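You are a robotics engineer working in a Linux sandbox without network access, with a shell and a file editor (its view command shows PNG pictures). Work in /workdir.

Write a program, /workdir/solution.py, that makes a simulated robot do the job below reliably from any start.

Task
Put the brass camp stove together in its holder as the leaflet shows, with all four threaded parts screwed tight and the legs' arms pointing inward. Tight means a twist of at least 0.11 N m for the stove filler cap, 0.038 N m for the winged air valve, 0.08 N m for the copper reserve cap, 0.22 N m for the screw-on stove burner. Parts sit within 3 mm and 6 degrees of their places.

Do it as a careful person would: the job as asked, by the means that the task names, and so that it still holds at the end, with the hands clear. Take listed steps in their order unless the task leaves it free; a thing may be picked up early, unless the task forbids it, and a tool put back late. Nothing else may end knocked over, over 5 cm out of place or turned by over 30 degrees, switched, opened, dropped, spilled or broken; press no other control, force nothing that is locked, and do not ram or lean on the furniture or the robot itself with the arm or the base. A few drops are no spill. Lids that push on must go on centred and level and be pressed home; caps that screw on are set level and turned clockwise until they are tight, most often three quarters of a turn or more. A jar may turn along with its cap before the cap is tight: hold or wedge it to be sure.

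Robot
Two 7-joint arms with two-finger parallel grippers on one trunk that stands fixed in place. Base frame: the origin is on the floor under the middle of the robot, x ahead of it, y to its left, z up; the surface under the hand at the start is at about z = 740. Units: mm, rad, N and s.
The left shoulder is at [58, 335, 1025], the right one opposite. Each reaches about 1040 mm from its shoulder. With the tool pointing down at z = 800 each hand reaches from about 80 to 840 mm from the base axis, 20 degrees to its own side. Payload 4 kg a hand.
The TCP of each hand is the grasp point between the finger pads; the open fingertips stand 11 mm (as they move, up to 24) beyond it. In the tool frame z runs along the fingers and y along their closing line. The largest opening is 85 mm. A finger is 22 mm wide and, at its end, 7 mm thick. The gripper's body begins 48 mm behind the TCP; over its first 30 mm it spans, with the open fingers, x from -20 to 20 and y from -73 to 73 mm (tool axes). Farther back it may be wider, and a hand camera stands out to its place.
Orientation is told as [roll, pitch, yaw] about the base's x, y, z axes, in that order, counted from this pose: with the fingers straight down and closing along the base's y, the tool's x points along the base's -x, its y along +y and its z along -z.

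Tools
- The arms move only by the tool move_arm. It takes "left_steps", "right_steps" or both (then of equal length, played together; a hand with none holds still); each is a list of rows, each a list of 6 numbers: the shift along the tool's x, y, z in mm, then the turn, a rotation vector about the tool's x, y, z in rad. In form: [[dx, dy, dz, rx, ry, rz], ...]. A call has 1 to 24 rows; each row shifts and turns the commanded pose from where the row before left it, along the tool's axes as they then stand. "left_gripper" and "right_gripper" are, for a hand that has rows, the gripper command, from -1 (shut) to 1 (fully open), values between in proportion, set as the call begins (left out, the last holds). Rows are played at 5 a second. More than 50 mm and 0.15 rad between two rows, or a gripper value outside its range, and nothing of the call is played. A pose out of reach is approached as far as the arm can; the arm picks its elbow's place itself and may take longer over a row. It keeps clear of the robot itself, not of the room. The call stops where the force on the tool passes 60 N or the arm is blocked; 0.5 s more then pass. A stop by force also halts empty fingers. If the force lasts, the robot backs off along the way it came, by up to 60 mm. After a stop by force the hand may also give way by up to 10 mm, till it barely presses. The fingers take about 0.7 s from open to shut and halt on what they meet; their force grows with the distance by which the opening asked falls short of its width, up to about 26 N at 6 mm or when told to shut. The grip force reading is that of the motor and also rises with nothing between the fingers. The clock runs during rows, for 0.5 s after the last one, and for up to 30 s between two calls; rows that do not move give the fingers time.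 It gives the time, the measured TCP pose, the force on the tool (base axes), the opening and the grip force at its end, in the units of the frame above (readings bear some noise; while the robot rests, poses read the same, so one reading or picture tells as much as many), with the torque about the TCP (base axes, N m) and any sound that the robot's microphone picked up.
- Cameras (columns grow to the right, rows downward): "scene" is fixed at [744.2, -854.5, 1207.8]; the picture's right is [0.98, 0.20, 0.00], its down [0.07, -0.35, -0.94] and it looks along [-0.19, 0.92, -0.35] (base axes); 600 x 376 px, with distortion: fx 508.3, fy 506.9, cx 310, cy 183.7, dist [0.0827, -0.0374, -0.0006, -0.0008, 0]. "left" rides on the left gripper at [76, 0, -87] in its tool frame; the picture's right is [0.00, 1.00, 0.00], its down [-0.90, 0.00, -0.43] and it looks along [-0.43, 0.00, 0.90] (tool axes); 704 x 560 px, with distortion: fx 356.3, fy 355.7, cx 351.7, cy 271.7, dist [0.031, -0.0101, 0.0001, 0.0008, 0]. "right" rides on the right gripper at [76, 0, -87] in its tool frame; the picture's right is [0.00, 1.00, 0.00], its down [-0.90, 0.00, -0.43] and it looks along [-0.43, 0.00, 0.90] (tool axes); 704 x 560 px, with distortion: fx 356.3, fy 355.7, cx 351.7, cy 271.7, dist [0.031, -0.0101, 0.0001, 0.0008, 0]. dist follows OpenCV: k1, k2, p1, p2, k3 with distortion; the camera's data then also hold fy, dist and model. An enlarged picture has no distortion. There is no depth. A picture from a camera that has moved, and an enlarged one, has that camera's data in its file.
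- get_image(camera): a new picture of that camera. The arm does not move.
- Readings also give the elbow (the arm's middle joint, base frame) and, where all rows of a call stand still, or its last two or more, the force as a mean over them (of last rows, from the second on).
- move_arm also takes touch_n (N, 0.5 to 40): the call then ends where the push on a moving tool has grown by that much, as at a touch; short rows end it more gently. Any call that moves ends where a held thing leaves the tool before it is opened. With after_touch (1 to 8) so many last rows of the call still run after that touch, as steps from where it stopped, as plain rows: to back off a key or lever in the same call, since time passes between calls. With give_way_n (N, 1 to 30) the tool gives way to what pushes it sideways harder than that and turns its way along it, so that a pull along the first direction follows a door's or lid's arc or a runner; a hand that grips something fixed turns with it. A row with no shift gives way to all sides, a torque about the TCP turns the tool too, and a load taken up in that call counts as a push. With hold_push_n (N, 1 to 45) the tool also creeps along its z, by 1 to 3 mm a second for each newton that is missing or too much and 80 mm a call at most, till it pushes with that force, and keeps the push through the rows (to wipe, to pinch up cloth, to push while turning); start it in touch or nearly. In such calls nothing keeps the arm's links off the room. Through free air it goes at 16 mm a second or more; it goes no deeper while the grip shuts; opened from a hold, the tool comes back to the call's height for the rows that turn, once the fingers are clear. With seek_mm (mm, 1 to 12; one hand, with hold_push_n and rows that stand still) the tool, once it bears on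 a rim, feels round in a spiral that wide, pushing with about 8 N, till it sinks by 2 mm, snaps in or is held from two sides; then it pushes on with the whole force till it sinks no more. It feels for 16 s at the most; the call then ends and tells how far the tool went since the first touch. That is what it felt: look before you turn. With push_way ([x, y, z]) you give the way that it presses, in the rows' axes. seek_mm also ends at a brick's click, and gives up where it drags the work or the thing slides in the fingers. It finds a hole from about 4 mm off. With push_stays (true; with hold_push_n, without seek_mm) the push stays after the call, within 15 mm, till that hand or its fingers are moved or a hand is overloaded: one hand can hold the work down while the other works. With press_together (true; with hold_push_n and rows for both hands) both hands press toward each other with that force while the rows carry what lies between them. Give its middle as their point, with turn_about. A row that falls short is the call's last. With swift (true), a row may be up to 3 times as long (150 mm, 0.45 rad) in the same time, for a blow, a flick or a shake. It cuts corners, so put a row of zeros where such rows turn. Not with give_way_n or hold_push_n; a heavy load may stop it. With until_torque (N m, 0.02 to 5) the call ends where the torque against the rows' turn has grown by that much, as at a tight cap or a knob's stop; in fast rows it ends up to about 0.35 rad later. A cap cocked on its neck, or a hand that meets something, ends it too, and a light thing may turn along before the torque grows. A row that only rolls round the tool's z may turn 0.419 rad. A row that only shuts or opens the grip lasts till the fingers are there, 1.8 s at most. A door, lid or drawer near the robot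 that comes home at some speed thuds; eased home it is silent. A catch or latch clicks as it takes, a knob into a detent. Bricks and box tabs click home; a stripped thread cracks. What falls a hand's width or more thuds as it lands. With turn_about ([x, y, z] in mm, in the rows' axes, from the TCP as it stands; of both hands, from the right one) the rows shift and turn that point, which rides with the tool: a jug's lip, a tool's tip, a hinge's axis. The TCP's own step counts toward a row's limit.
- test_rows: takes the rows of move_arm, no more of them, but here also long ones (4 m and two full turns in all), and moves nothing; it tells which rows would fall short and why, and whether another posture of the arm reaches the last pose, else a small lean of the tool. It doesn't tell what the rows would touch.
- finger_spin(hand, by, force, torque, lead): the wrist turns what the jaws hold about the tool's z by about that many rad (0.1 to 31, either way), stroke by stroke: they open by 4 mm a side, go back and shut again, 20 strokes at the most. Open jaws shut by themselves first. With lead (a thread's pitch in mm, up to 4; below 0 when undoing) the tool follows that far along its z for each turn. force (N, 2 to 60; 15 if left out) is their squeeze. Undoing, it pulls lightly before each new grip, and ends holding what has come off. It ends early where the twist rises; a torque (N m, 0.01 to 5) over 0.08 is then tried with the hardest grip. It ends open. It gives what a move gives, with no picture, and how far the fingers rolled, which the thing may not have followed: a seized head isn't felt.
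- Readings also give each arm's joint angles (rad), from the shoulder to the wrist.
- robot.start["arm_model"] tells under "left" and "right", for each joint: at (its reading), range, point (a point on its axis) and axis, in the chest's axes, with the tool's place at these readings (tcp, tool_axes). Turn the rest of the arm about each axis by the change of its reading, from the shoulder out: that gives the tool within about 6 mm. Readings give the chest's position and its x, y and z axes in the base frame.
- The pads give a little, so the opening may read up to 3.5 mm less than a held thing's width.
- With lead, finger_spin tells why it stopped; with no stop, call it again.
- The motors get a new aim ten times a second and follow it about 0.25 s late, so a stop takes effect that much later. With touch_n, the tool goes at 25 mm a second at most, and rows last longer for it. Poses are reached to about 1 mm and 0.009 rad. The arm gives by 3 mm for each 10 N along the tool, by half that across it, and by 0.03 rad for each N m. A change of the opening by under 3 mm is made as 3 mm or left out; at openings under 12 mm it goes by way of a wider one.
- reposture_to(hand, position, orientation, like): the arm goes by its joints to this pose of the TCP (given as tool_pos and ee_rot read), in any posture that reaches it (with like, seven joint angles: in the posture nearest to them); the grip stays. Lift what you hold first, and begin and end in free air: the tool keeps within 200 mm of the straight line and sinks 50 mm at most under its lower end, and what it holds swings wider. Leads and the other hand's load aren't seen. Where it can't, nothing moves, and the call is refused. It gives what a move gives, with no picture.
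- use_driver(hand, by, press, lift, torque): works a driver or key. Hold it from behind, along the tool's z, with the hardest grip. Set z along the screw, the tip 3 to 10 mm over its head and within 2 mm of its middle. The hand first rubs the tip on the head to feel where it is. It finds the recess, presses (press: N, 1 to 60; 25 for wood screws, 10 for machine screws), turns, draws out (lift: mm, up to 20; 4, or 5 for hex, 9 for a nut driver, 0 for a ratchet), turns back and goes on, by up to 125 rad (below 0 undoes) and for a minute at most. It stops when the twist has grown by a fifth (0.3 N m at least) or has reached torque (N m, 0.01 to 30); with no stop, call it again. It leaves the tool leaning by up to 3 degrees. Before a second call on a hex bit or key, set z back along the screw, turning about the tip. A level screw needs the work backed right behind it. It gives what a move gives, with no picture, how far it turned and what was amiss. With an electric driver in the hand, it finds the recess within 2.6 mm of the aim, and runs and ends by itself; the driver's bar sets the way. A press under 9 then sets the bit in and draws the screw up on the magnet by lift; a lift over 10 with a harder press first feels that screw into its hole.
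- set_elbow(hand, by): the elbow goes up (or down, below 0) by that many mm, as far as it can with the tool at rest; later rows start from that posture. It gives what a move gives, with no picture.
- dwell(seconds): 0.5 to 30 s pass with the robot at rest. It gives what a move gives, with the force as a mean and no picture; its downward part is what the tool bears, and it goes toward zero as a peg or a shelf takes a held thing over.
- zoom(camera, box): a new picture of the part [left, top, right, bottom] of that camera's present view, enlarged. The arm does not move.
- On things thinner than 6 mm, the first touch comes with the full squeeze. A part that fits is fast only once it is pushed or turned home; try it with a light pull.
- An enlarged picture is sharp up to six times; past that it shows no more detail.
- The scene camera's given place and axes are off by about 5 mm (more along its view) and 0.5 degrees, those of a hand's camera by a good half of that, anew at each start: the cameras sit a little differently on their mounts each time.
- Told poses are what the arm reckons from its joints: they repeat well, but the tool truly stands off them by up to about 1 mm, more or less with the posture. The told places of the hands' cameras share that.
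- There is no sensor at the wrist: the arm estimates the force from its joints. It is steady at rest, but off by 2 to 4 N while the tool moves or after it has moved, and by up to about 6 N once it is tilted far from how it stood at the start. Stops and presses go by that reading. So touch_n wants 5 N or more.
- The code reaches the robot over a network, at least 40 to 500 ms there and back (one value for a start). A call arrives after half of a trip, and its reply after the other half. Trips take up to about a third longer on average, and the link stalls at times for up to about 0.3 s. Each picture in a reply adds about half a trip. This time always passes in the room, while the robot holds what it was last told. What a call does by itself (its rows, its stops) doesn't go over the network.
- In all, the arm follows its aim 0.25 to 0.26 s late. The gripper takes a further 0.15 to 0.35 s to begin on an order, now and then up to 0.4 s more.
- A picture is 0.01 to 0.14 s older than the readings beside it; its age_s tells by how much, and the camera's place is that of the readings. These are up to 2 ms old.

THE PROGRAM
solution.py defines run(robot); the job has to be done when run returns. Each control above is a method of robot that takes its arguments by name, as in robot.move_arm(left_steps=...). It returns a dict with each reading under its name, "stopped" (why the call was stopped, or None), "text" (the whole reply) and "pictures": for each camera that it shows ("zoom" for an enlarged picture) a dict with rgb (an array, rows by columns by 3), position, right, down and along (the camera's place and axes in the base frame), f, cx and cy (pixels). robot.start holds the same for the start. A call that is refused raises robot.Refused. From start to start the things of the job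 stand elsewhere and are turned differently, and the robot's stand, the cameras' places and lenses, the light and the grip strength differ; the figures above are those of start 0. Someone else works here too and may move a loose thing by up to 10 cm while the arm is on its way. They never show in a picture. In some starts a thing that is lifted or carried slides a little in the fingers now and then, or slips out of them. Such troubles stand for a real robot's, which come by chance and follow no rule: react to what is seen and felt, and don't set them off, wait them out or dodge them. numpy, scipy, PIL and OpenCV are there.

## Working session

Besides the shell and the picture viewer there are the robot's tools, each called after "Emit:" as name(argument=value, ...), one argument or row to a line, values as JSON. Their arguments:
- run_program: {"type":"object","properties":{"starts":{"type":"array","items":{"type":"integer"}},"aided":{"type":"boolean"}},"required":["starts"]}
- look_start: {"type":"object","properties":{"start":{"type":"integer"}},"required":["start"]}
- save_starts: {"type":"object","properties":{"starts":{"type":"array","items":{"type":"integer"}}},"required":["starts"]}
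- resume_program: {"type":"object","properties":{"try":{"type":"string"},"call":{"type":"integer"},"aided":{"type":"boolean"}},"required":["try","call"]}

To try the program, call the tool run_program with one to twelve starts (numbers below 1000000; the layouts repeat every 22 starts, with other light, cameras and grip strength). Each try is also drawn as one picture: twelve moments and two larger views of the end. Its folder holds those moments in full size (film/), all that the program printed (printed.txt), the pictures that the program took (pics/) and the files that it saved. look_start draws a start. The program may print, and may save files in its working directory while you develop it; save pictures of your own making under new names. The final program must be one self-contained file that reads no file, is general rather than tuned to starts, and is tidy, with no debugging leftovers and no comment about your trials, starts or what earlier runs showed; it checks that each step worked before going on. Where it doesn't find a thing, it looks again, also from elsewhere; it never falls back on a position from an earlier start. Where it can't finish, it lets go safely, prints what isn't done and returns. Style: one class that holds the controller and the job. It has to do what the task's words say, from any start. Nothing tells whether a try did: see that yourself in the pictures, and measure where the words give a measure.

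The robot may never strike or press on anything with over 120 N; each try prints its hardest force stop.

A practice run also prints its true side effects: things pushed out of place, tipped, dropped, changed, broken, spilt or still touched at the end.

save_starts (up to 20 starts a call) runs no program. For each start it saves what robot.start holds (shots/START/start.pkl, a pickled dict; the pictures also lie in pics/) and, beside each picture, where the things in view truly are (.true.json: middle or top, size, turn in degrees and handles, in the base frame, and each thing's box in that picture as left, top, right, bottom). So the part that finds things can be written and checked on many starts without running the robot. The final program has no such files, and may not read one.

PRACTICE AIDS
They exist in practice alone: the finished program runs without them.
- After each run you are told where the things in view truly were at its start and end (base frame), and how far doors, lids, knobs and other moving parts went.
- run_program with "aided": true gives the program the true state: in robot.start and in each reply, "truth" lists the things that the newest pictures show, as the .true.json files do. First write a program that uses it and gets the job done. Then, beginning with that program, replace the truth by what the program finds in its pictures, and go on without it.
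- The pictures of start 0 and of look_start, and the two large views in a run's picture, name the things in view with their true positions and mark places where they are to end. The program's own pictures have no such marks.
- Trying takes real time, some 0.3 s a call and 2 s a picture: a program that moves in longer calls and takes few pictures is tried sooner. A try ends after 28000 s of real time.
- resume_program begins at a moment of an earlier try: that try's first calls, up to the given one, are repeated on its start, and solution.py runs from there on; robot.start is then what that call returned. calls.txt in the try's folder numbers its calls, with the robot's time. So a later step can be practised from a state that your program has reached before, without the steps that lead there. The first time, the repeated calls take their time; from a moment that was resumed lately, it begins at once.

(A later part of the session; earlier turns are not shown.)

```bash
cd /workdir; ls; cat build.sh; wc -l src/*; cat src/35_grasp.py
```

```text
__pycache__
build.sh
dev
pics
runs
shots
solution.py
src
start0
#!/bin/sh
# build.sh [dev files...]
cd /workdir; cat src/[0-8]*.py "$@" > solution.py; python3 -m py_compile solution.py
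    12 src/00_head.py
   219 src/10_geometry.py
   127 src/20_things.py
   238 src/30_arm.py
   237 src/35_grasp.py
   505 src/40_vision.py
   709 src/50_job.py
  2047 total


# ---------------------------------------------------------------- choosing grasps

BACK = frame((0, 0, -45))


def grips(kind, hold):
    """Tool poses in a part's frame that put the pads on this hold, with their tilts and how poorly they hold.

    Those that point the same way form a family, for which the best of them stands as leader.
    """
    tip, tools, rows, leaders = fingertip(hold.width), [], [], []
    offsets = lattice(spread(12, 1.5 if hold.cover < 5 else 3), [0], np.arange(-8.0, 32) - tip)
    line = np.outer(np.arange(*hold.band, .5) + .25 - np.mean(hold.band), Z)
    fingers = lattice(spread(11, 2.2), np.array([-1, 1]) * (hold.width / 2 + 1.5), np.arange(tip, -44, -2.5))
    room = np.vstack([fingers, lattice(spread(18, 3), spread(30, 5), [-44])])
    for tilt in hold.tilts:
        lean = turned(Y, tilt) @ POINTING_DOWN
        x, _, z = (line @ lean[:3, :3] - offsets[:, None]).T
        inside = np.min([11 - abs(x), tip - z, z - tip + PAD_LENGTH], axis=0)
        cover, firm = (np.clip(inside / margin, 0, 1).sum(0) / 2 for margin in (1.5, 4))
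        good = np.flatnonzero(cover >= hold.cover)
        good = good[distance(kind.shape.solids, apply(hold.frames[0] @ lean, room + offsets[good, None])).min(1) > .9]
        poor = 6 * hold.cover / firm[good] + abs(offsets[good, 0]) / 5 + (offsets[good, 2] + tip + 8) / 12
        for at in hold.frames if len(good) else []:
            tools += [at @ lean @ frame(offset) for offset in offsets[good]]
            rows += [(abs(tilt), hold.cost + cost, len(leaders)) for cost in poor]
            leaders.append(tools[poor.argmin() - len(good)])
    tilts, costs, family = np.transpose(rows)
    return Record(tools=np.array(tools), tilts=tilts, costs=costs, family=family.astype(int), leaders=np.array(leaders))


def open_balls(width, gap):
    """The room that the fingers need to close on this width, from a gap at each side."""
    balls = hand_balls(width + 2 * gap)
    balls[:, 2] += fingertip(width) - fingertip(width + 2 * gap)
    balls[balls[:, 3] >= 10, 3] += 3
    return balls


def approach_slack(hand, tools, rise):
    """How well the arm reaches each tool pose, from behind and from above."""
    return np.min([posture(hand, poses).slack for poses in (tools, tools @ BACK, shifted(tools, Z * rise))], axis=0)


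def arm_costs(arm, site, tools, solids):
    """For each grip on each pose of a site: the cost of the hand's lean and of the arm's reach and room."""
    up = site.poses[:, 2] @ tools
    lean = np.degrees(np.arccos(np.clip(-up[..., 2], -1, 1)))
    table = np.where((lean < site.lean) & (abs(up[..., 1]) < .6), (lean / 28) ** 3 + 30 * abs(up[..., 1]), np.inf)
    row, column = np.nonzero(np.isfinite(table))
    poses, balls = site.poses[column] @ tools[row], hand_balls(30)
    slack = approach_slack(arm.hand, poses, site.rise)
    room = clearance(arm.hand, poses, balls[balls[:, 3] > 20], solids, 20)
    costs = .4 / (np.maximum(slack, 0) + .05) + (20 - room) / 4 + effort(arm.hand, poses, arm.start) / 3
    for failed in arm.failures:
        costs += 30 * np.exp(-(stride(poses, failed) / 60) ** 2)
    table[row, column] += np.where((slack > -.08) & (room > -8), costs, np.inf)
    return table + site.costs


def best_poses(hand, site, tools, table, budget, width, gap, solids):
    """For each grip: the cost and index of the site's best pose within the budget at which the fingers have room."""
    up = site.poses[:, 2] @ tools
    lowest = up[..., 3] + up[..., 2] * fingertip(width) - 11 * abs(up[..., 0]) - width / 2 * abs(up[..., 1])
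    table = np.where(lowest > ground(solids, site.poses[:, :3, 3])[:, 2] + .7, table, np.inf)
    row, column = np.nonzero(table < np.minimum(budget - 2.8, np.sort(table)[:, :96][:, -1] + .01)[:, None])
    poses = site.poses[column] @ tools[row]
    index, balls = np.flatnonzero(approach_slack(hand, poses, site.rise) > .02), open_balls(width, gap)
    stages = (poses, .7), (poses @ BACK, 5), (shifted(poses, Z * site.rise), 2), (shifted(poses, Z * 4), 1.2)
    for moved, least in stages:
        room = clearance(hand, moved[index], balls, solids, 5)
        index, room = index[room >= least], room[room >= least]
    exact = np.full(table.shape, np.inf)
    exact[row[index], column[index]] = table[row[index], column[index]] + 14 / room
    return exact.min(1), exact.argmin(1)


def choose_grasp(arm, kind, pose, goal, solids, limit):
    """The best way for an arm to take a part to one of the goal's poses, if one costs less than the limit."""
    best = None
    if len(kind.rolls) > 6:
        pose = pose @ turned(Z, heading(-pose[2]))
    pick = Record(poses=np.array([pose @ turned(Z, roll) for roll in kind.rolls]), costs=arm.extra, rise=30, lean=65)
    for hold in goal.holds:
        each = hold.grips = hold.grips or grips(kind, hold)
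        take, leave = (arm_costs(arm, site, each.leaders, solids) for site in (pick, goal))
        for gap, penalty in ((6, 0), (3, 4)):
            costs = each.costs + penalty + goal.per_tilt * each.tilts
            least = leave.min(1)[each.family] + 2.8
            bound = costs + take.min(1)[each.family] + 2.8 + least
            order = np.argsort(bound)
            for rows in np.split(order, np.cumsum(np.minimum(2 * np.arange(1, len(order)), 64))):
                if not len(rows) or bound[rows[0]] >= limit:
                    break
                tools, family = each.tools[rows], each.family[rows]
                first, picks = best_poses(arm.hand, pick, tools, take[family], limit - costs[rows] - least[rows],
                                          hold.width, gap, solids)
                if first.min() == np.inf:
                    continue
                second, places = best_poses(arm.hand, goal, tools, leave[family], limit - costs[rows] - first,
                                            hold.width, gap, solids)
                total = costs[rows] + first + second
                if total.min() < limit:
                    limit, at = total.min(), total.argmin()
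                    best = Record(cost=limit, hand=arm.hand, width=hold.width, gap=gap, goal=goal,
                                  tool=pick.poses[picks[at]] @ tools[at], place=goal.poses[places[at]],
                                  end=goal.poses[places[at]] @ tools[at])
    return best


def plan_move(arms, kind, pose, goals, solids):
    """The best move of a part to one of the goals, each of which is listed with the most that it may cost."""
    best = None
    for (goal, most), arm in itertools.product(goals, arms):
        best = choose_grasp(arm, kind, pose, goal, solids, min(most, best.cost) if best else most) or best
    return best


def seat_goal(kind, seat):
    """The poses in which a part may be let go on its seat."""
    lifts = [kind.thread.run] if kind.thread else np.unique(np.linspace(0, kind.drop, 4))
    rolls = ANY_ROLL if kind.thread else kind.rolls
    return Record(poses=np.array([seat @ frame((0, 0, lift)) @ turned(Z, roll) for lift in lifts for roll in rolls]),
                  costs=np.repeat(lifts, len(rolls)) / 2, rise=kind.mouth - kind.seats[0][2, 3] + 22 - lifts[0],
                  holds=kind.holds, lean=35 if kind.topples else 95, per_tilt=1.5, final=True)


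def rack_goal(hole):
    """The poses in which a leg may be stood back in its hole in the rack, to be taken from above."""
    return Record(poses=np.array([hole @ turned(Z, roll) for roll in ANY_ROLL]), costs=0, rise=30,
                  holds=LEG.holds + LEG.spare, lean=95, per_tilt=0.0, final=False)


def resting(kind, tilt, roll):
    """The pose of a part that is so tilted toward x and rolled, with its lowest point on the plane z = 0."""
    turn = turned(Y, tilt) @ turned(Z, roll) @ frame(-kind.shape.middle)
    return shifted(turn, -Z * apply(turn, kind.shape.points)[:, 2].min())


def onward_costs(arms, kind, bases, lean, solids):
    """How hard it is to come at each base again, with the hand leaning so far toward the base's x."""
    tools = np.array([frame(Z * 20) @ turned(Y, lean) @ attitude(yaw) for yaw in (0, 180)])
    site = Record(poses=bases, costs=-(lean / 28) ** 3, rise=30, lean=90)
    balls, costs = hand_balls(kind.holds[0].width + 12), np.full(len(bases), 50.0)
    links = np.vstack([balls[balls[:, 3] == 10] - (0, 0, back, 0) for back in (0, 25, 50)])
    for arm in arms:
        room = clearance(arm.hand, bases @ tools[0], links, solids, 18)
        costs = np.minimum(costs, arm_costs(arm, site, tools, solids).min(0) + (18 - room) ** 2 / 8)
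    return costs


def has_footing(kind, poses, solids):
    """Tells for each pose whether all of the part lies over one flat top, with nothing in its way."""
    points = kind.shape.points[::len(kind.shape.points) // 40]
    points = points @ poses[:, :3, :3].transpose(0, 2, 1) + poses[:, None, :3, 3]
    under = ground(solids, points.reshape(-1, 3)).reshape(points.shape)
    return (np.ptp(under[..., 2], axis=1) == 0) & (distance(solids, under + Z * 10).min(1) > 7)


def aside_goal(arms, kind, spots, solids, earlier):
    """The poses in which a part may be let go on the way; each costs what is then left to do.

    That is upright, or so little tilted and lifted that it still ends upright, or else as it can lie.
    Poses like the earlier ones of the part lead nowhere, and each detour costs more than the last.
    """
    detour = 12 + 6 * len(earlier)
    ways = [(kind.topples * share, drop, 0, detour * (1 + 2.5 * share ** 2 + drop / 12))
            for share in (0, .25, .5, .75) for drop in (0, 4) if kind.topples]
    ways += [(tilt, 0, min(tilt, 180 - tilt / 2) / 2, 3 * detour + (34 if tilt < 120 else 94))
             for tilt in {tilt for tilt, _ in kind.rests if tilt > 45 or kind is RING}]
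    bases = np.array([frame(spot) @ turned(Z, way) for spot in spots for way in range(0, 360, 20)])
    onward = {lean: onward_costs(arms, kind, bases, lean, solids) for lean in {way[2] for way in ways}}
    roll, poses, costs = max(roll for _, roll in kind.rests), [], []
    for tilt, drop, lean, cost in ways:
        for side in (roll, roll + 180) if tilt else [roll]:
            poses += list(bases @ frame(Z * drop) @ resting(kind, tilt, side))
            costs += list(cost + onward[lean] + np.arange(len(bases)) // 18 / 2)
    poses = np.array(poses)
    costs = np.where(has_footing(kind, poses, solids), costs, np.inf)
    for pose in earlier:
        costs += 80 * np.exp(-(gap_between(poses, pose) / 60) ** 2 - 2 * ((poses - pose)[:, :3, 2] ** 2).sum(1))
    return Record(poses=poses, costs=costs, rise=25, holds=kind.holds + kind.spare, lean=75, per_tilt=0.0, final=False)


def free_spots(kind, body, marks, solids, count=6):
    """Flat places among the marks on the table that have room round them and are well in reach."""
    spots = ground(solids, body[:3, 3] + lattice(spread(360, 12), spread(360, 12)))
    spots = spots[(beyond(marks, spots) < -12) & (distance(solids, spots + Z * 10) > 8)]
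    rim, size = circle(15), min(kind.size, 46)
    edge = ground(solids, (spots[:, None] + (size + 3) * rim).reshape(-1, 3))[:, 2].reshape(len(spots), -1)
    spots = spots[(edge == spots[:, 2:]).all(1)]
    room = np.array([(distance(solids, spots[:, None] + (size + out) * rim + Z * (10 + out / 3)) > 7).mean(1)
                     for out in (-size / 2, 4, 16, 30, 50, 80, 120)])
    above = np.array([frame(spot + Z * 70) for spot in spots]).reshape(-1, 4, 4) @ attitude(180)
    reach = np.max([np.minimum(posture(hand, above).slack, .6) for hand in SIDES], axis=0)
    scores = 2 * room.sum(0) + 6 * reach - np.linalg.norm(spots - body[:3, 3], axis=1) / 200
    return spots[peaks(scores * (room[:2].min(0) == 1) * (reach > .1), spots, 55, count)]


def choose_shove(hand, kind, pose, marks, solids):
    """The two tool poses between which the shut fingers push a part farthest into the open, or None."""
    points, shoves = apply(pose, kind.shape.points), []
    foot = np.r_[points.mean(0)[:2], points[:, 2].min()]
    around = np.vstack([circle(15) * (kind.size + out) + Z * (10 + out / 3) for out in (4, 16, 30)])
    stances = np.array([frame(Z * (2.5 + lean / 5)) @ turned(Z, side) @ attitude(0, lean) @ turned(Z, roll)
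                        for lean in (0, 25) for side in range(0, 360, 90) for roll in range(0, 360, 90)])
    for way in circle(24):
        steps = np.outer(np.arange(0, 37, 9), way)
        if distance(solids, points[::8] + Z * 3 + steps[:, None]).min() < 0 or beyond(marks, foot + steps[-1]) > 30:
            continue
        behind = frame(foot + way * (((points - foot) @ way).min() - 17)) @ turned(Z, heading(way))
        tools = np.array([shifted(behind, step) @ stances @ frame(-Z * fingertip(0)) for step in steps])
        room = np.min([clearance(hand, each, hand_balls(0), solids, 2) for each in (*tools, *(tools @ BACK))], axis=0)
        good = (room > 1.5) & (np.minimum(*(approach_slack(hand, each, 0) for each in tools[[0, -1]])) > .05)
        if good.any():
            shoves.append(((distance(solids, foot + steps[-1] + around) > 7).mean(), tools[[0, -1], good.argmax()]))
    return max(shoves, key=lambda each: each[0])[1] if shoves else None


def twisting_centre(hand, kind, pose, run, solids):
    """The lowest place of the upright tool on a screwed part at which it can turn all round down the run."""
    hold = kind.holds[0]
    for depth in np.arange(hold.band[0], hold.band[1] - hold.cover):
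        centre = pose[:3, 3] + Z * (depth + fingertip(hold.width))
        tools = np.array([attitude(yaw, 0, centre - Z * run) for yaw in ANY_ROLL])
        if clearance(hand, tools, open_balls(hold.width, 5), solids).min() > 2:
            return centre
    raise RuntimeError(f"no room to turn the {kind.name}")


def grounded(kind, pose, solids):
    """The pose of a part, set exactly on the top that it seems to rest on."""
    above = heights(kind, pose, solids)
    above = above[above > -4].min(initial=9)
    return shifted(pose, -Z * above * (abs(above) < 2.5))
```

```bash
cd /workdir; cat src/50_job.py
```

```text
# ---------------------------------------------------------------- the job

class StoveJob:
    """Works with one arm at a time and keeps track of where everything is.

    A step that goes wrong raises RuntimeError; the part is then looked for and tried again.
    """

    def __init__(self, robot):
        self.robot, self.reply = robot, dict(robot.start)
        self.hand, self.still, self.held, self.taken_at, self.aim = "left", True, None, None, np.eye(4)
        self.lenses = {camera: make_view(robot.start["pictures"][camera]) for camera in CAMERAS}
        self.mounts = {camera: np.linalg.inv(self.carrier(camera)) @ self.lenses[camera].pose for camera in CAMERAS}
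        self.offsets = {camera: np.zeros(3) for camera in CAMERAS}
        self.whites = {camera: np.zeros(3) for camera in CAMERAS}
        self.body, self.fixtures, self.marks = None, [], np.zeros((0, 3))
        self.parts = [Record(kind=kind, seat=kind.seats[ORDER[:i].count(kind)], pose=None, last=None, hole=None,
                             leads=[], failures=[], lain=[], done=False, tight=False) for i, kind in enumerate(ORDER)]

    # ------------------------------------------------------------ moving

    def call(self, control, **arguments):
        try:
            self.reply.update(getattr(self.robot, control)(**arguments))
        except self.robot.Refused as refusal:
            raise RuntimeError(f"{control} was refused: {refusal}") from refusal
        self.still = control in ("dwell", "zoom")
        if self.held and self.opening() < self.held.width - 4.5:
            part, self.held = self.held, None
            part.pose, part.last = None, self.tool()[:3, 3]
            raise RuntimeError("it slipped in the fingers")
        return self.reply["stopped"]

    def carrier(self, camera):
        """The pose, as the robot tells it, of what a camera is fixed to: a hand's tool or the base."""
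        if camera not in SIDES:
            return np.eye(4)
        axes = Rotation.from_euler("xyz", self.reply[camera + "_ee_rot"]).as_matrix()
        return frame(self.reply[camera + "_tool_pos"], axes) @ POINTING_DOWN

    def tool(self):
        return shifted(self.carrier(self.hand), self.offsets[self.hand])

    def opening(self):
        return float(np.clip(self.reply[self.hand + "_finger_gap"], 0, FULL_OPENING))

    def rows(self, rows, **options):
        return self.call("move_arm", **{self.hand + "_steps": np.array(rows, float).tolist()}, **options)

    def play(self, poses, step=48, **options):
        """Moves from where the tool is through the poses and tells why it stopped, if it did."""
        rows = []
        for start, goal in zip([self.tool(), *poses], poses):
            count = int(max(gap_between(start, goal) / step, turn_size(start, goal) / .146)) + 1
            way = between(start, goal, count)
            rows += [[*(np.linalg.inv(a) @ b)[:3, 3], *turn_between(a, b)] for a, b in zip(way, way[1:])]
        for first in range(0, len(rows), 24):
            if self.rows(rows[first:first + 24], **options):
                break
        return self.reply["stopped"]

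    def settle(self, goal):
        """Takes out what is left between the tool and a pose that it has nearly reached."""
        for _ in range(3):
            if gap_between(self.tool(), goal) < .3 and turn_size(self.tool(), goal) < .005:
                break
            self.play([goal], 5)

    def grip(self, opening):
        opening = min(opening, FULL_OPENING)
        if abs(opening - self.opening()) > 2:
            self.rows([np.zeros(6)], **{self.hand + "_gripper": 2 * opening / FULL_OPENING - 1})

    def obstacles(self, *but):
        solids = [*self.fixtures, *(placed(BODY.solids, self.body) if self.body is not None else [])]
        for part in self.parts:
            if part.pose is not None and not any(part is other for other in (self.held, *but)):
                solids += placed(part.kind.shape.solids, part.pose)
        return solids

    def balls(self):
        balls = hand_balls(self.opening())
        return np.vstack([balls, load_balls(self.held.kind, self.held.in_hand)]) if self.held else balls

    def room(self, tool):
        """How far the hand, as open as it is, would be from everything known at this pose."""
        return clearance(self.hand, tool[None], hand_balls(self.opening()), self.obstacles())[0]

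    def travel(self, goal):
        """Goes to a pose in free air along a way that is clear of everything known."""
        self.aim = goal
        for attempt in range(3):
            joints = self.reply[self.hand + "_joint angles"]
            if attempt > bool(self.held) or (min(joints[1], joints[5]) < 0 and not self.held):
                self.unwind()
            way = route(self.hand, self.tool(), goal, self.balls(), self.obstacles(), bool(self.held))
            if way is None:
                raise RuntimeError("there is no clear way")
            self.play(way)
            if gap_between(self.tool(), goal) < 6 and turn_size(self.tool(), goal) < .04:
                return
        raise RuntimeError("the arm did not get there")

    def unwind(self):
        """Brings an arm that is wound up back into the posture that the routes are planned for."""
        high = raised(self.hand, self.tool(), max(1080 - self.tool()[2, 3], 0))
        self.play(route(self.hand, self.tool(), high, self.balls(), self.obstacles(), False) or [high])
        goal = parking(self.hand)
        self.call("reposture_to", hand=self.hand, position=goal[:3, 3].tolist(),
                  orientation=Rotation.from_matrix((goal @ POINTING_DOWN)[:3, :3]).as_euler("xyz").tolist(),
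                  like=posture(self.hand, goal[None]).joints[0].tolist())

    def use(self, hand):
        """Parks the other arm and makes this one the working arm."""
        self.hand = next(other for other in SIDES if other != hand)
        if gap_between(self.tool(), parking(self.hand)) > 30:
            self.travel(parking(self.hand))
        self.hand = hand

    # ------------------------------------------------------------ looking

    def snap(self, camera, box):
        if not self.still:
            self.call("dwell", seconds=.5)
        self.call("zoom", camera=camera, box=[int(round(v)) for v in box])
        view = make_view(self.reply["pictures"]["zoom"], placed(hand_solids(self.opening()), self.tool()))
        view.camera, view.carrier = camera, self.carrier(camera)
        return self.corrected(view)

    def corrected(self, view):
        """The picture with what has been learnt about its camera applied."""
        view.pose = shifted(view.carrier, self.offsets[view.camera]) @ self.mounts[view.camera]
        view.white = self.whites[view.camera]
        return view

    def look(self, point, radius, camera=None):
        """An enlarged picture of what lies within radius of the point, by the working hand or another camera."""
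        camera = camera or self.hand
        lens = self.lenses[camera]
        p = apply(np.linalg.inv(self.carrier(camera) @ self.mounts[camera]), point - self.offsets[camera])
        half = lens.size * np.clip(radius * lens.f[0] / max(p[2], 50) / lens.size[1], 1 / 12, 1 / 2)
        corner = np.clip(p[:2] / max(p[2], 50) * lens.f + lens.centre - half, 0, lens.size - 2 * half)
        return self.snap(camera, [*corner, *(corner + 2 * half)])

    def side_view(self, pose, kind):
        """The scene camera's picture of the stove and of a part on or over it."""
        half = max(apply(pose, kind.shape.points)[:, 2].max() - self.body[2, 3], 100) / 2
        return self.look(self.body[:3, 3] + Z * (half + 10), half + 25, "scene")

    def look_round(self, points, radius, backs, count, but=(), lowest=0, **wishes):
        """Yields pictures of the points from several sides; the hand stays above any part that is not yet found."""
        if any(part.pose is None for part in self.parts):
            lowest = max(lowest, TABLE + 135)
        poses = standpoints(self.hand, points.mean(0), backs, self.balls(), self.obstacles(), lowest)
        for pose in pick_standpoints(self.hand, poses, self.tool(), points, self.obstacles(*but), count + 2, **wishes):
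            if count:
                try:
                    self.travel(pose)
                except RuntimeError:
                    continue
                count -= 1
                yield self.look(points.mean(0), radius)

    def overview(self, hand):
        """Pictures of the whole table from well above all that stands on it."""
        self.use(hand)
        width, height = self.lenses[hand].size
        for x, pitch, share in ((540, -28, 1), (420, 12, .57), (560, 0, .57), (700, -18, .57)):
            self.travel(attitude(0, pitch, (x, 10 + 160 * SIDES[hand], 1060)))
            for left in sorted({0, 1 - share}):
                yield self.snap(hand, [left * width, 0, (left + share) * width, share * height])

    def scan(self, middles):
        """Pictures of the table round each of these places, from two or three sides."""
        for middle in middles:
            self.use(self.handiest(middle))
            yield from self.look_round(middle + lattice((-80, 0, 80), (-80, 0, 80), [15]), 170, (190, 250, 310),
                                       2 if len(middles) > 1 else 3, lowest=925)

    def calibrate(self, hand, earlier):
        """Learns from the fingers and the body how a hand's camera sits; tells where that hand finds the body."""
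        self.use(hand)
        points = apply(self.body, [(0, 0, 100), (30, 0, 80), (-30, 0, 80)])
        views = list(self.look_round(points, 105, (110, 170, 260), 4, lowest=925, twist=.8))
        body = self.body
        self.mounts[hand] = by_fingers = mount_by_fingers([self.lenses[hand], *earlier, *views], self.mounts[hand])
        for _ in range(2):
            body, self.mounts[hand] = calibrate([self.corrected(view) for view in views], body, by_fingers)
        if fit(BODY, body, views, (1, 1, 1, .2, .2, 1), (.8, .5)).share < .3:
            raise LookupError("the stove's body was not found")
        return body

    def calibrate_scene(self):
        view = self.look(self.body[:3, 3] + Z * 45, 90, "scene")
        shifts = lattice(spread(30, 2), spread(30, 2)) @ view.pose[:3, :3].T
        seen = search(BODY_IN_HOLDER, [self.body], shifts, [view], 2)
        seen = fit(BODY, seen[0].pose, [view], (6, 6, 6, .4, .4, .4), (2, 1.5, 1, .7, .5, .4))
        self.mounts["scene"] = self.body @ np.linalg.inv(seen.pose) @ view.pose

    def survey_stove(self):
        """Finds the stove's body and the leaflet, calibrates the cameras and gives the pictures from above."""
        for view in self.lenses.values():
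            view.white = greyest(view.levels[3].reshape(-1, 3))
        views = [view for hand in SIDES for view in self.overview(hand)]
        for view in views:
            view.white = self.lenses[view.camera].white
        every = [*self.lenses.values(), *views]
        self.body = find_large(BODY_IN_HOLDER, "brass", BODY_FOOT, every)[0].pose
        ring = np.array([apply(self.body @ turned(Z, at), (radius, 0, -9))
                         for radius in (130, 160, 190) for at in range(0, 360, 6)])
        for camera, lens in self.lenses.items():
            own = [lens, *(view for view in views if view.camera == camera)]
            greys = [colours(view, ring, 2)[shows(view, ring, self.obstacles())] + view.white for view in own]
            self.whites[camera] = lens.white = greyest(np.vstack(greys))
        every = [*self.lenses.values(), *map(self.corrected, views)]
        leaflet = find_leaflet(every, self.obstacles())
        self.fixtures = [s for x, y in ((8, -8), (-8, -8)) for s in placed(LEAFLET.solids, leaflet @ frame((x, y, 0)))]
        self.fixtures += placed(HOLDER.solids, self.body)
        bodies = {hand: self.calibrate(hand, [view for view in views if view.camera == hand])
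                  for hand in reversed(SIDES)}
        self.body = between(*bodies.values(), 2)[1]
        self.body[2, 3] = BODY_FOOT
        self.offsets.update({hand: (self.body - body)[:3, 3] for hand, body in bodies.items()})
        self.fixtures[-len(HOLDER.solids):] = placed(HOLDER.solids, self.body)
        self.marks = apply(self.body, HOLDER.points)
        self.calibrate_scene()
        return [self.corrected(view) for view in views if view.f[0] > 1.2 * self.lenses[view.camera].f[0]]

    def survey_board(self, board, fittings, views):
        """Finds a wooden board and which way round it lies."""
        pose = find_large(board, "wood", TABLE, views, self.obstacles())[0].pose
        pose = max(pose, pose @ turned(Z, 180),
                   key=lambda each: fit(fittings, each, views, (2, 2, 0, 0, 0, 1), (1.5, 1, .6)).share)
        self.fixtures += placed(board.solids + fittings.solids, pose)
        self.marks = np.vstack([self.marks, apply(pose, board.points)])
        return pose

    def survey(self):
        """Finds the stove, what stands round it and all the loose parts."""
        views = self.survey_stove()
        rack = self.survey_board(RACK, RACK_FITTINGS, views)
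        self.survey_board(BOARD, BOARD_FITTINGS, views)
        area = chart(views, self.body[:3, 3], 470, self.obstacles())
        self.fixtures += heaps(area)
        for part, block in zip([part for part in self.parts if part.kind is LEG], LEG_BLOCKS):
            part.pose = part.hole = rack @ block
        for kind in (RING, BURNER, CUP, WINDSHIELD, OUTER, INNER, VALVE, RESERVE, FILLER):
            part = self.parts[ORDER.index(kind)]
            spots = lures(kind, area, self.marks, self.obstacles())
            part.leads = [each.pose for each in hunt(kind, spots, views, self.obstacles())]
            self.locate(part)

    def handiest(self, point):
        """The hand that gets over a point best; the working one is preferred as long as it reaches."""
        def ease(hand):
            room = posture(hand, attitude(0, 0, point + Z * 60)[None]).span_room[0]
            return min(room, .7) + .45 * (hand == self.hand and room > .08)
        return max(SIDES, key=ease)

    def inspect(self, part, pose):
        """Looks closely at where a part should be and gives the best fit of it there."""
        kind, middle = part.kind, apply(pose, part.kind.shape.middle)
        self.use(self.handiest(middle))
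        points = middle + lattice((-.4, .4), (-.4, .4), [.2]) * kind.size
        views, others, found = [], self.obstacles(part), Record(pose=pose, score=0)
        for view in self.look_round(points, kind.size + 22, kind.size + np.array([85, 130, 175]), 3, [part],
                                    axis=Z if kind is LEG else pose[:3, 2]):
            views.append(view)
            if len(views) > 1:
                found = closest_fit(kind, pose, views, others)
                if found.score > .48 and found.sure:
                    break
        if found.score > .3 and gap_between(found.pose, self.body @ part.seat) < 25:
            views.append(self.side_view(found.pose, kind))
< truncated lines 277-417 >
... @ np.linalg.inv(self.held.in_hand)
        if self.held.kind.thread or len(self.held.kind.rolls) > 2 or not move.goal.final:
            rolls = range(0, 360, 3) if self.held.kind.thread and move.goal.final else self.held.kind.rolls
            tools = [place @ turned(Z, roll) @ np.linalg.inv(self.held.in_hand) for roll in rolls]
            tool = min(tools, key=lambda each: turn_size(each, move.end))
        return tool

    def feel_in(self, tool, seek):
        """If the held part has caught on a rim above this tool pose, feels round for the way in."""
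        if self.tool()[2, 3] - tool[2, 3] > 2.2:
            self.rows(np.zeros((3, 6)), hold_push_n=8, seek_mm=seek, push_way=(-self.tool()[2, :3]).tolist())
            x, y, z = (self.tool() - tool)[:3, 3]
            tool = shifted(tool, np.array([x, y, 0]) / max(np.hypot(x, y), 1))
            self.play([shifted(tool, Z * (z + .5))], 2)
            self.play([shifted(tool, -Z * 3)], 2, touch_n=5)

    def set_down(self, tool, opening):
        """Lowers what the fingers hold until it rests, about at this tool pose, and lets go."""
        self.travel(shifted(tool, Z * 25))
        if not self.play([shifted(tool, Z * 5)], 10, touch_n=7):
            self.play([shifted(tool, -Z * 4)], .8, touch_n=5)
        if self.held and self.held.kind is LEG and (tool @ self.held.in_hand)[2, 2] > .99:
            self.feel_in(tool, 4)
        self.let_go(opening)

    def put_aside(self, move):
        """Sets the held part down on the table, for a better grasp; as planned if it has turned too far in the hand."""
        kind = self.held.kind
        self.travel(shifted(move.end, Z * 28))
        self.refit_held([self.look(apply(self.tool() @ self.held.in_hand, kind.shape.middle), kind.size + 18)])
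        tool = self.holding(move, move.place)
        fits = self.room(shifted(tool, Z * 3)) > -.7 and posture(self.hand, tool[None]).slack[0] > 0
        self.set_down(tool if fits else move.end, move.width + 2 * move.gap)

    def shove(self, part):
        """Pushes a part round which the fingers have no room a little way into the open."""
        self.use(self.handiest(part.pose[:3, 3]))
        tools = choose_shove(self.hand, part.kind, part.pose, self.marks, self.obstacles(part))
        if tools is None:
            raise RuntimeError("there is no way to take hold of it")
        self.grip(0)
        self.travel(tools[0] @ BACK)
        if not self.play([tools[0]], 4, touch_n=7):
            self.play([tools[1]], 2, touch_n=7)
            part.pose = shifted(part.pose, .8 * (self.tool() - tools[0])[:3, 3])
        self.play([self.tool() @ BACK], 15)
        self.grip(20)

    def line_up(self):
        """Looks from above and from the side at how the part is held and where the body stands."""
        kind, pose = self.held.kind, self.tool() @ self.held.in_hand
        views = [self.look((2 * apply(pose, kind.shape.middle) + self.body[:3, 3] + Z * 66) / 3, 75),
                 self.side_view(pose, kind)]
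        self.refit_held(views)
        self.refit_body(views)

    def hover(self, move, on_body):
        """Holds the part over its seat and lines it up; does so once more if it has slid in the fingers."""
        for _ in range(2):
            before = self.held.in_hand
            self.travel(shifted(self.holding(move, self.body @ on_body), Z * move.goal.rise))
            self.line_up()
            if gap_between(before, self.held.in_hand) < 4:
                break

    def caught(self):
        """Tells whether the held part is in its socket or on its thread, where a pull would lift the stove."""
        if not self.held.kind.thread and self.held.kind is not LEG:
            return False
        self.line_up()
        return (self.tool() @ self.held.in_hand - self.body)[2, 3] < self.held.kind.mouth - 2.5

    def put_on(self, move):
        """Sets the held part on its seat, with another try if it stays on the rim."""
        kind, on_body = self.held.kind, np.linalg.inv(self.body) @ move.place
        for seek in (3, 4, 6):
            self.hover(move, on_body)
            tool = self.holding(move, self.body @ on_body)
            if self.room(tool) < -.7:
                raise RuntimeError("the hand has no room the way it holds it")
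            above = shifted(tool, Z * (kind.mouth + 3 - on_body[2, 3]))
            if not self.play([above], 10, touch_n=7):
                self.settle(above)
                self.play([shifted(tool, -Z * 3)], 2 if move.goal.rise < 52 else 4, touch_n=5)
            self.feel_in(tool, seek)
            if self.tool()[2, 3] - tool[2, 3] < 3 or self.caught():
                return self.let_go(move.width + 2 * move.gap)
            self.play([shifted(self.tool(), Z * (above[2, 3] + 5 - self.tool()[2, 3]))], 4)
        raise RuntimeError("it does not go onto its seat")

    def straighten(self, part):
        """Pinches the arm of a leg that stands in its socket, which turns it inward, and presses the leg home."""
        above = max(self.misfit(part)[1], 0)
        pinch = self.body @ part.seat @ frame((19, 0, 115 + above))
        self.use(self.handiest(pinch[:3, 3]))
        leans, ways, _ = lattice((0, 10, 20, 30), (0, 180)).T
        tools = np.array([pinch @ turned(Y, lean) @ attitude(way, 0, Z * fingertip(5))
                          for lean, way in zip(leans, ways)])
        short = np.maximum(.05 - approach_slack(self.hand, tools, 0), 0)
        tool = tools[np.argmin(effort(self.hand, tools, self.tool()) + leans / 2 + 999 * short)]
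        self.grip(28)
        self.travel(tool @ BACK)
        self.play([tool], 5, touch_n=7)
        self.settle(tool)
        self.grip(0)
        self.play([shifted(tool, -Z * (above + 1))], 1.5, touch_n=5)
        self.let_go(24)

    def wrist_twist(self):
        return self.reply[self.hand + "_joint angles"][6] * SIDES[self.hand]

    def wrist_moment(self):
        return self.reply[self.hand + "_moment"][2]

    def twist(self, by, lead=0.0, pace=.25, **options):
        """Rolls the tool clockwise about its own axis; tells how far it got."""
        count, start = int(np.ceil(abs(by) / pace)), heading(self.tool()[:3, 0])
        self.rows([(0, 0, lead * by / count, 0, 0, by / count)] * count, **options)
        rolled = np.radians(start - heading(self.tool()[:3, 0]))
        return (rolled + .5) % (2 * np.pi) - .5

    def regrip(self, centre, opening, turn, period):
        """Opens, winds the wrist back by turn and as many periods as it can, and shuts; gives the idle moment."""
        self.grip(opening)
        turn -= period * np.floor((self.wrist_twist() + turn + 2.4) / period)
        goal = attitude(heading(-self.tool()[:3, 0]) - np.degrees(turn), 0, centre)
        if abs(turn) > .2:
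            self.twist(turn, pace=.4)
        self.play([goal], 5)
        idle = self.wrist_moment()
        self.grip(0)
        return idle

    def twist_borne(self, kind, steps, idle):
        """Turns on by small steps until the part resists well, opens, and gives the twist that this took off."""
        felt = [idle]
        for _ in range(steps):
            self.twist(.035 if kind is VALVE else .07, pace=.04)
            felt.append(self.wrist_moment())
            if felt[-1] > np.median(felt[:-1]) + kind.thread.tight + .28:
                break
        self.grip(self.opening() + 10)
        return felt[-1] - self.wrist_moment()

    def screw(self, part):
        """Turns a part that sits on its thread clockwise and tells whether it got tight.

        The pads slip on a round cap well above the twist asked for. The valve is run down by the ends of
        its wing, where they slip too, and is then tightened by the wing's faces.
        """
        kind, width, winged = part.kind, part.kind.holds[0].width, part.kind is VALVE
        part.pose = plumb(part.pose)
        self.use(self.handiest(apply(part.pose, Z * kind.holds[0].band[1])))
        above, lead = max(self.misfit(part)[1], 0), kind.thread.pitch / (2 * np.pi)
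        centre = twisting_centre(self.hand, kind, part.pose, above, self.obstacles(part))
        yaws = heading(part.pose[:3, 1]) + np.array([0, 180]) if winged else ANY_ROLL
        tools = np.array([attitude(yaw, 0, centre) for yaw in yaws])
        arm = posture(self.hand, tools)
        tool = tools[np.argmin(abs(arm.wrist_angles[:, 2] + 1.3) + effort(self.hand, tools, self.tool()) / 4)]
        centre, idle = self.reach_for(part, tool, width + 10)[:3, 3], self.wrist_moment()
        self.grip(0)
        if self.opening() < 2:
            raise RuntimeError("the fingers closed on nothing")
        self.rows([(0, 0, 1, 0, 0, 0)])
        rolled, blind, tight = 0, (min(above, kind.thread.run) + (-1 if winged else 1)) / lead, False
        while not tight and rolled < above / lead + 16:
            here = centre - Z * min(rolled * lead + .7, above + .3)
            if self.wrist_twist() > 1.7 or self.opening() > width + 4:
                idle = self.regrip(here, width + 10, 0, np.pi if winged else .1)
            stroke = min(2.4 - self.wrist_twist(), 1.25 if winged else 4.8)
            if rolled < blind:
                rolled += max(self.twist(min(stroke, max(blind - rolled, .5)), lead), .3)
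            else:
                rolled += max(self.twist(stroke, lead, until_torque=.24), .3)
            flipped = self.opening() < width - 4
            if flipped and not winged:
                break
            if winged and (self.reply["stopped"] or flipped):
                idle = self.regrip(here, width + 10, 0 if flipped else 1.15, np.pi)
                tight = self.twist_borne(kind, 42 if flipped else 20, idle) > kind.thread.tight + .15
                if not tight:
                    self.regrip(here, width + 10, np.pi / 2, np.pi)
            elif self.reply["stopped"]:
                tight = self.twist_borne(kind, 4, idle) > kind.thread.tight + .02
        part.pose = frame(part.pose[:3, 3] - Z * above) @ turned(Z, heading(self.tool()[:3, 0]))
        self.let_go(width + 10)
        return tight

    def misfit(self, part):
        """How far a part is from its seat: sideways and upward (mm), tilted and turned (degrees)."""
        off = np.linalg.inv(self.body @ part.seat) @ part.pose
        period = 360 / len(part.kind.rolls) if part.kind in (LEG, RING) else 1e-6
        return (np.linalg.norm(apply(off, part.kind.shape.middle)[:2]), off[2, 3], angle(off[:3, 2], Z),
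                abs((heading(off[:3, 0]) + period / 2) % period - period / 2))

    def seated(self, part, play):
        """Tells whether a part is down on its seat and, unless a thread centres it, within play of the middle."""
        aside, above, tilt, turn = self.misfit(part)
        if part.kind.thread:
            return aside < 4 and -3 < above < 1.7
        return aside < play and abs(above) < 2.5 and tilt < 5 and turn < 4.5

    def grips_something(self):
        """Gives fingers that were told to shut the time to do so and tells whether anything keeps them apart."""
        self.call("dwell", seconds=1.5)
        return self.opening() > 2

    def recover(self):
        """Sets down what a setback has left between the fingers and draws a shut hand clear."""
        try:
            if self.taken_at is not None and self.grips_something():
                self.set_down(self.taken_at, self.opening() + 10)
        except RuntimeError:
            if self.grips_something():
                self.play([shifted(self.tool(), -Z * (self.tool()[2, 3] - TABLE))], 5, touch_n=5)
        if self.held or self.opening() < 2 or self.reply[self.hand + "_grasp_force"] > 8:
            self.let_go(self.opening() + 12)
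        self.taken_at = None

    def advance(self, part):
        """Moves a loose part onto its seat, or one step toward that."""
        move = self.plan(part)
        if move is None:
            return self.shove(part)
        self.pick(part, move)
        part.lain.append(part.pose)
        (self.put_on if move.goal.final else self.put_aside)(move)

    def mount(self, part):
        """Brings one part onto its seat and tightens it, with a look at it after every move."""
        kind, screwed = part.kind, 0
        for attempt in range(18):
            try:
                self.recover()
                self.locate(part)
                aside, above, tilt, _ = self.misfit(part)
                play = min(1.3 + .4 * attempt, 2.6) if kind in (WINDSHIELD, RING) else 2.6
                if self.seated(part, play) and (not kind.thread or part.tight or screwed > 2):
                    part.done = True
                    return
                if screwed > 4:
                    break
                set_level = kind.thread and aside < 2.8 and above < kind.thread.run + 2.5 and tilt < 6
                if set_level or screwed and aside < 8:
                    screwed += 1
                    part.tight = self.screw(part)
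                elif kind is LEG and aside < 6 and above < 18 and tilt < 8:
                    self.straighten(part)
                else:
                    self.advance(part)
            except RuntimeError as setback:
                print(f"Setback with the {kind.name}: {setback}.")
                part.failures.append((self.hand, self.aim))
        raise LookupError(f"the {kind.name} could not be brought onto its seat")

    def review(self):
        """Looks over the finished stove and notes any outer part that has left its seat."""
        self.use(self.handiest(self.body[:3, 3]))
        points = apply(self.body, lattice((-50, 50), (-50, 50), [175]))
        views = list(self.look_round(points, 125, (150, 210), 2)) + [self.side_view(self.parts[-1].pose, RING)]
        self.refit_body(views)
        for part in self.parts:
            if part.kind in (WINDSHIELD, LEG, RING):
                others = self.obstacles(part)
                found = fit(part.kind.shape, part.pose, views, (1, 1, .5, 1, 1, 1.5), (.8, .5, .4), others)
                part.pose = found.pose
                part.done = found.share > .3 and self.seated(part, 3)

    def withdraw(self):
        """Lets go of everything and parks both arms."""
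        try:
            self.recover()
            for hand in SIDES:
                self.use(hand)
        except RuntimeError as setback:
            print(f"The arms could not be parked: {setback}.")

    def run(self):
        try:
            self.survey()
            for part in self.parts:
                self.mount(part)
            self.review()
        except (LookupError, RuntimeError) as trouble:
            print(f"Stopped: {trouble}.")
        self.withdraw()
        missing = [f"{'making sure of the twist on' if part.done else 'seating'} the {part.kind.name}"
                   for part in self.parts if not part.done or part.kind.thread and not part.tight]
        print("Not done: " + ", ".join(missing) + "." if missing else "The stove is put together.")


def run(robot):
    StoveJob(robot).run()
```

```bash
cd /workdir; sed -n 275,420p src/50_job.py
```

```text
        if found.score > .3 and gap_between(found.pose, self.body @ part.seat) < 25:
            views.append(self.side_view(found.pose, kind))
            refined = fit(kind.shape, found.pose, views, (1, 1, 2, 2, 2, 2), (1, .6, .4, .3), others)
            part.pose = found.pose = refined.pose
            self.refit_body(views)
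        return found

    def guesses(self, part):
        """Yields poses in which a part may be: where it was, then what new pictures near and far suggest."""
        if part.pose is not None:
            part.last = part.pose[:3, 3]
            yield part.pose
        elif part.last is not None and np.linalg.norm((part.last - self.body[:3, 3])[:2]) < 110:
            yield self.body @ part.seat
        while part.leads:
            yield part.leads.pop(0)
        regions, on_tank = [(apply(self.body, lattice((-200, 20, 240), (-150, 90))), 470)], []
        if part.last is not None:
            regions.insert(0, (part.last[None], 200))
            on_tank = [(spot, .35) for spot in apply(self.body, TANK_TOP) if np.hypot(*(spot - part.last)[:2]) < 110]
        for middles, reach in regions:
            middles = ground([], middles)
            views, others = list(self.scan(middles)), self.obstacles(part)
            spots = lures(part.kind, chart(views, middles.mean(0), reach, others), self.marks, others)
            yield from (each.pose for each in hunt(part.kind, spots + on_tank, views, others))

    def locate(self, part):
        """Finds out exactly how a part lies."""
        fits = []
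        for pose in self.guesses(part):
            part.pose = pose
            fits.append(self.inspect(part, pose))
            if max(each.score for each in fits) > (.48 if part.leads else .38):
                break
        best = max(fits, key=lambda each: each.score, default=None)
        if best is None or best.score < .3:
            part.pose = None
            raise LookupError(f"the {part.kind.name} was not found")
        part.pose, part.leads = best.pose, []

    def refit_body(self, views):
        """Follows the body, which can shift a little in its holder, with all that is mounted on it."""
        others = [s for part in self.parts if part.pose is not None for s in placed(
            part.kind.shape.solids, self.tool() @ part.in_hand if part is self.held else part.pose)]
        near, far = (fit(BODY, self.body, views, (2, 2, 0, 0, 0, 2), steps, others)
                     for steps in ((.5, .4, .3), (1.5, 1, .6, .4, .3)))
        found = far if far.share > near.share + .04 else near
        if found.share > .2 and found.count > 40:
            body = found.pose if gap_between(found.pose, self.body) > 1.8 else between(self.body, found.pose, 2)[1]
            for part in self.parts:
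                if part.done:
                    part.pose = body @ np.linalg.inv(self.body) @ part.pose
            self.body = body
        return found

    def refit_held(self, views):
        """Measures how the held part sits between the fingers."""
        part, tool = self.held, self.tool()
        found = held_fit(part.kind, tool, part.in_hand, views, self.obstacles())
        if found.share > .25:
            part.in_hand = np.linalg.inv(tool) @ found.pose
        return found

    # ------------------------------------------------------------ handling

    def arms(self, part):
        """What the planning has to know of each arm: where it starts, what speaks against it and where it failed."""
        arms = []
        for hand in SIDES:
            failures = [pose for other, pose in part.failures if other == hand]
            start = self.tool() if hand == self.hand else attitude(0, 0, part.pose[:3, 3] + Z * 100)
            extra = 8 * (hand != self.hand) + 4 * len(failures)
            arms.append(Record(hand=hand, start=start, failures=failures, extra=extra))
        return arms

    def plan(self, part):
        """The next move of a part: onto a free seat of its kind, else to where it can be taken better, else None."""
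        kind, arms, solids = part.kind, self.arms(part), self.obstacles(part)
        pose = grounded(kind, part.pose, self.fixtures)
        most = 400 if kind is LEG else 80 if pose[2, 2] > .8 else 34
        for other in (each for each in self.parts if each.kind is kind and not each.done):
            seat = seat_goal(kind, self.body @ other.seat)
            move = plan_move(arms, kind, pose, [(seat, most)], solids)
            if move:
                part.seat, other.seat = other.seat, part.seat
                return move
        spots = free_spots(kind, self.body, self.marks, solids)
        goals = [aside_goal(arms, kind, spots, solids, [*part.lain, pose])] if len(spots) else []
        goals.append(rack_goal(part.hole) if kind is LEG else seat)
        return plan_move(arms, kind, pose, [(goal, 400) for goal in goals], solids)

    def reach_for(self, part, tool, opening):
        """Brings the open fingers round a part, after a last look at it, and gives the corrected tool pose."""
        kind = part.kind
        self.grip(min(opening, self.opening()) if self.room(tool @ BACK) > 4 else opening)
        self.travel(tool @ BACK)
        self.grip(opening)
        view = self.look(apply(part.pose, kind.shape.middle), kind.size + 14)
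        turn_shows = len(kind.rolls) < 7 or part.pose[2, 2] < .9
        found = fit(kind.shape, part.pose, [view], (2, 2, .6, .3, .3, 2 * turn_shows), (1.2, .8, .5, .3, .25),
                    self.obstacles(part))
        if found.share < .25 or gap_between(found.pose, part.pose) > (9 if part.failures else 4):
            raise RuntimeError("it is no longer where it was")
        tool, part.pose = found.pose @ np.linalg.inv(part.pose) @ tool, found.pose
        self.play([tool @ frame((0, 0, -30))], 10)
        self.play([tool], 4, touch_n=7)
        if gap_between(self.tool(), tool) > 3:
            self.play([tool @ BACK], 15)
            raise RuntimeError("the fingers met something on the way to it")
        self.settle(tool)
        return tool

    def pick(self, part, move):
        """Takes hold of a part and lifts it; a leg is first stood upright, lest it jam in its hole."""
        self.use(move.hand)
        part.pose = grounded(part.kind, part.pose, self.fixtures)
        tool = self.reach_for(part, move.tool, move.width + 2 * move.gap)
        tips = apply(tool, lattice((-11, 11), (-move.width / 2, move.width / 2), [fingertip(move.width)]))
        if move.width < 30 and (tips - ground(self.fixtures, tips))[:, 2].min() < 2:
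            if self.play([shifted(tool, -Z * 5)], .7, touch_n=5):
                self.play([shifted(self.tool(), Z * 1.2)])
        self.grip(0)
        if not -4 < self.opening() - move.width < 2:
            self.let_go(move.width + 2 * move.gap)
            raise RuntimeError("the fingers did not close on it as they should")
        part.in_hand = squeezed(np.linalg.inv(move.end) @ move.place, np.linalg.inv(self.tool()) @ part.pose)
        part.width, self.held = move.width, part
        if part.kind is LEG and part.pose[2, 2] > .99:
            self.settle(plumb(part.pose, 10) @ np.linalg.inv(part.in_hand))
        self.taken_at = self.tool()
        self.play([shifted(self.tool(), Z * 32)], 10)

    def let_go(self, opening):
        """Opens the fingers, too little to catch a hollow part from within, and draws them back."""
        if self.held:
            self.held.pose, self.held = self.tool() @ self.held.in_hand, None
        self.grip(min(opening, self.opening() + 16))
        self.taken_at = None
        self.play([self.tool() @ BACK], 15)

    def holding(self, move, place):
        """The tool pose that brings the held part to a place, turned about its axis as the move had it."""
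        tool = place @ np.linalg.inv(self.held.in_hand)
        if self.held.kind.thread or len(self.held.kind.rolls) > 2 or not move.goal.final:
            rolls = range(0, 360, 3) if self.held.kind.thread and move.goal.final else self.held.kind.rolls
            tools = [place @ turned(Z, roll) @ np.linalg.inv(self.held.in_hand) for roll in rolls]
```

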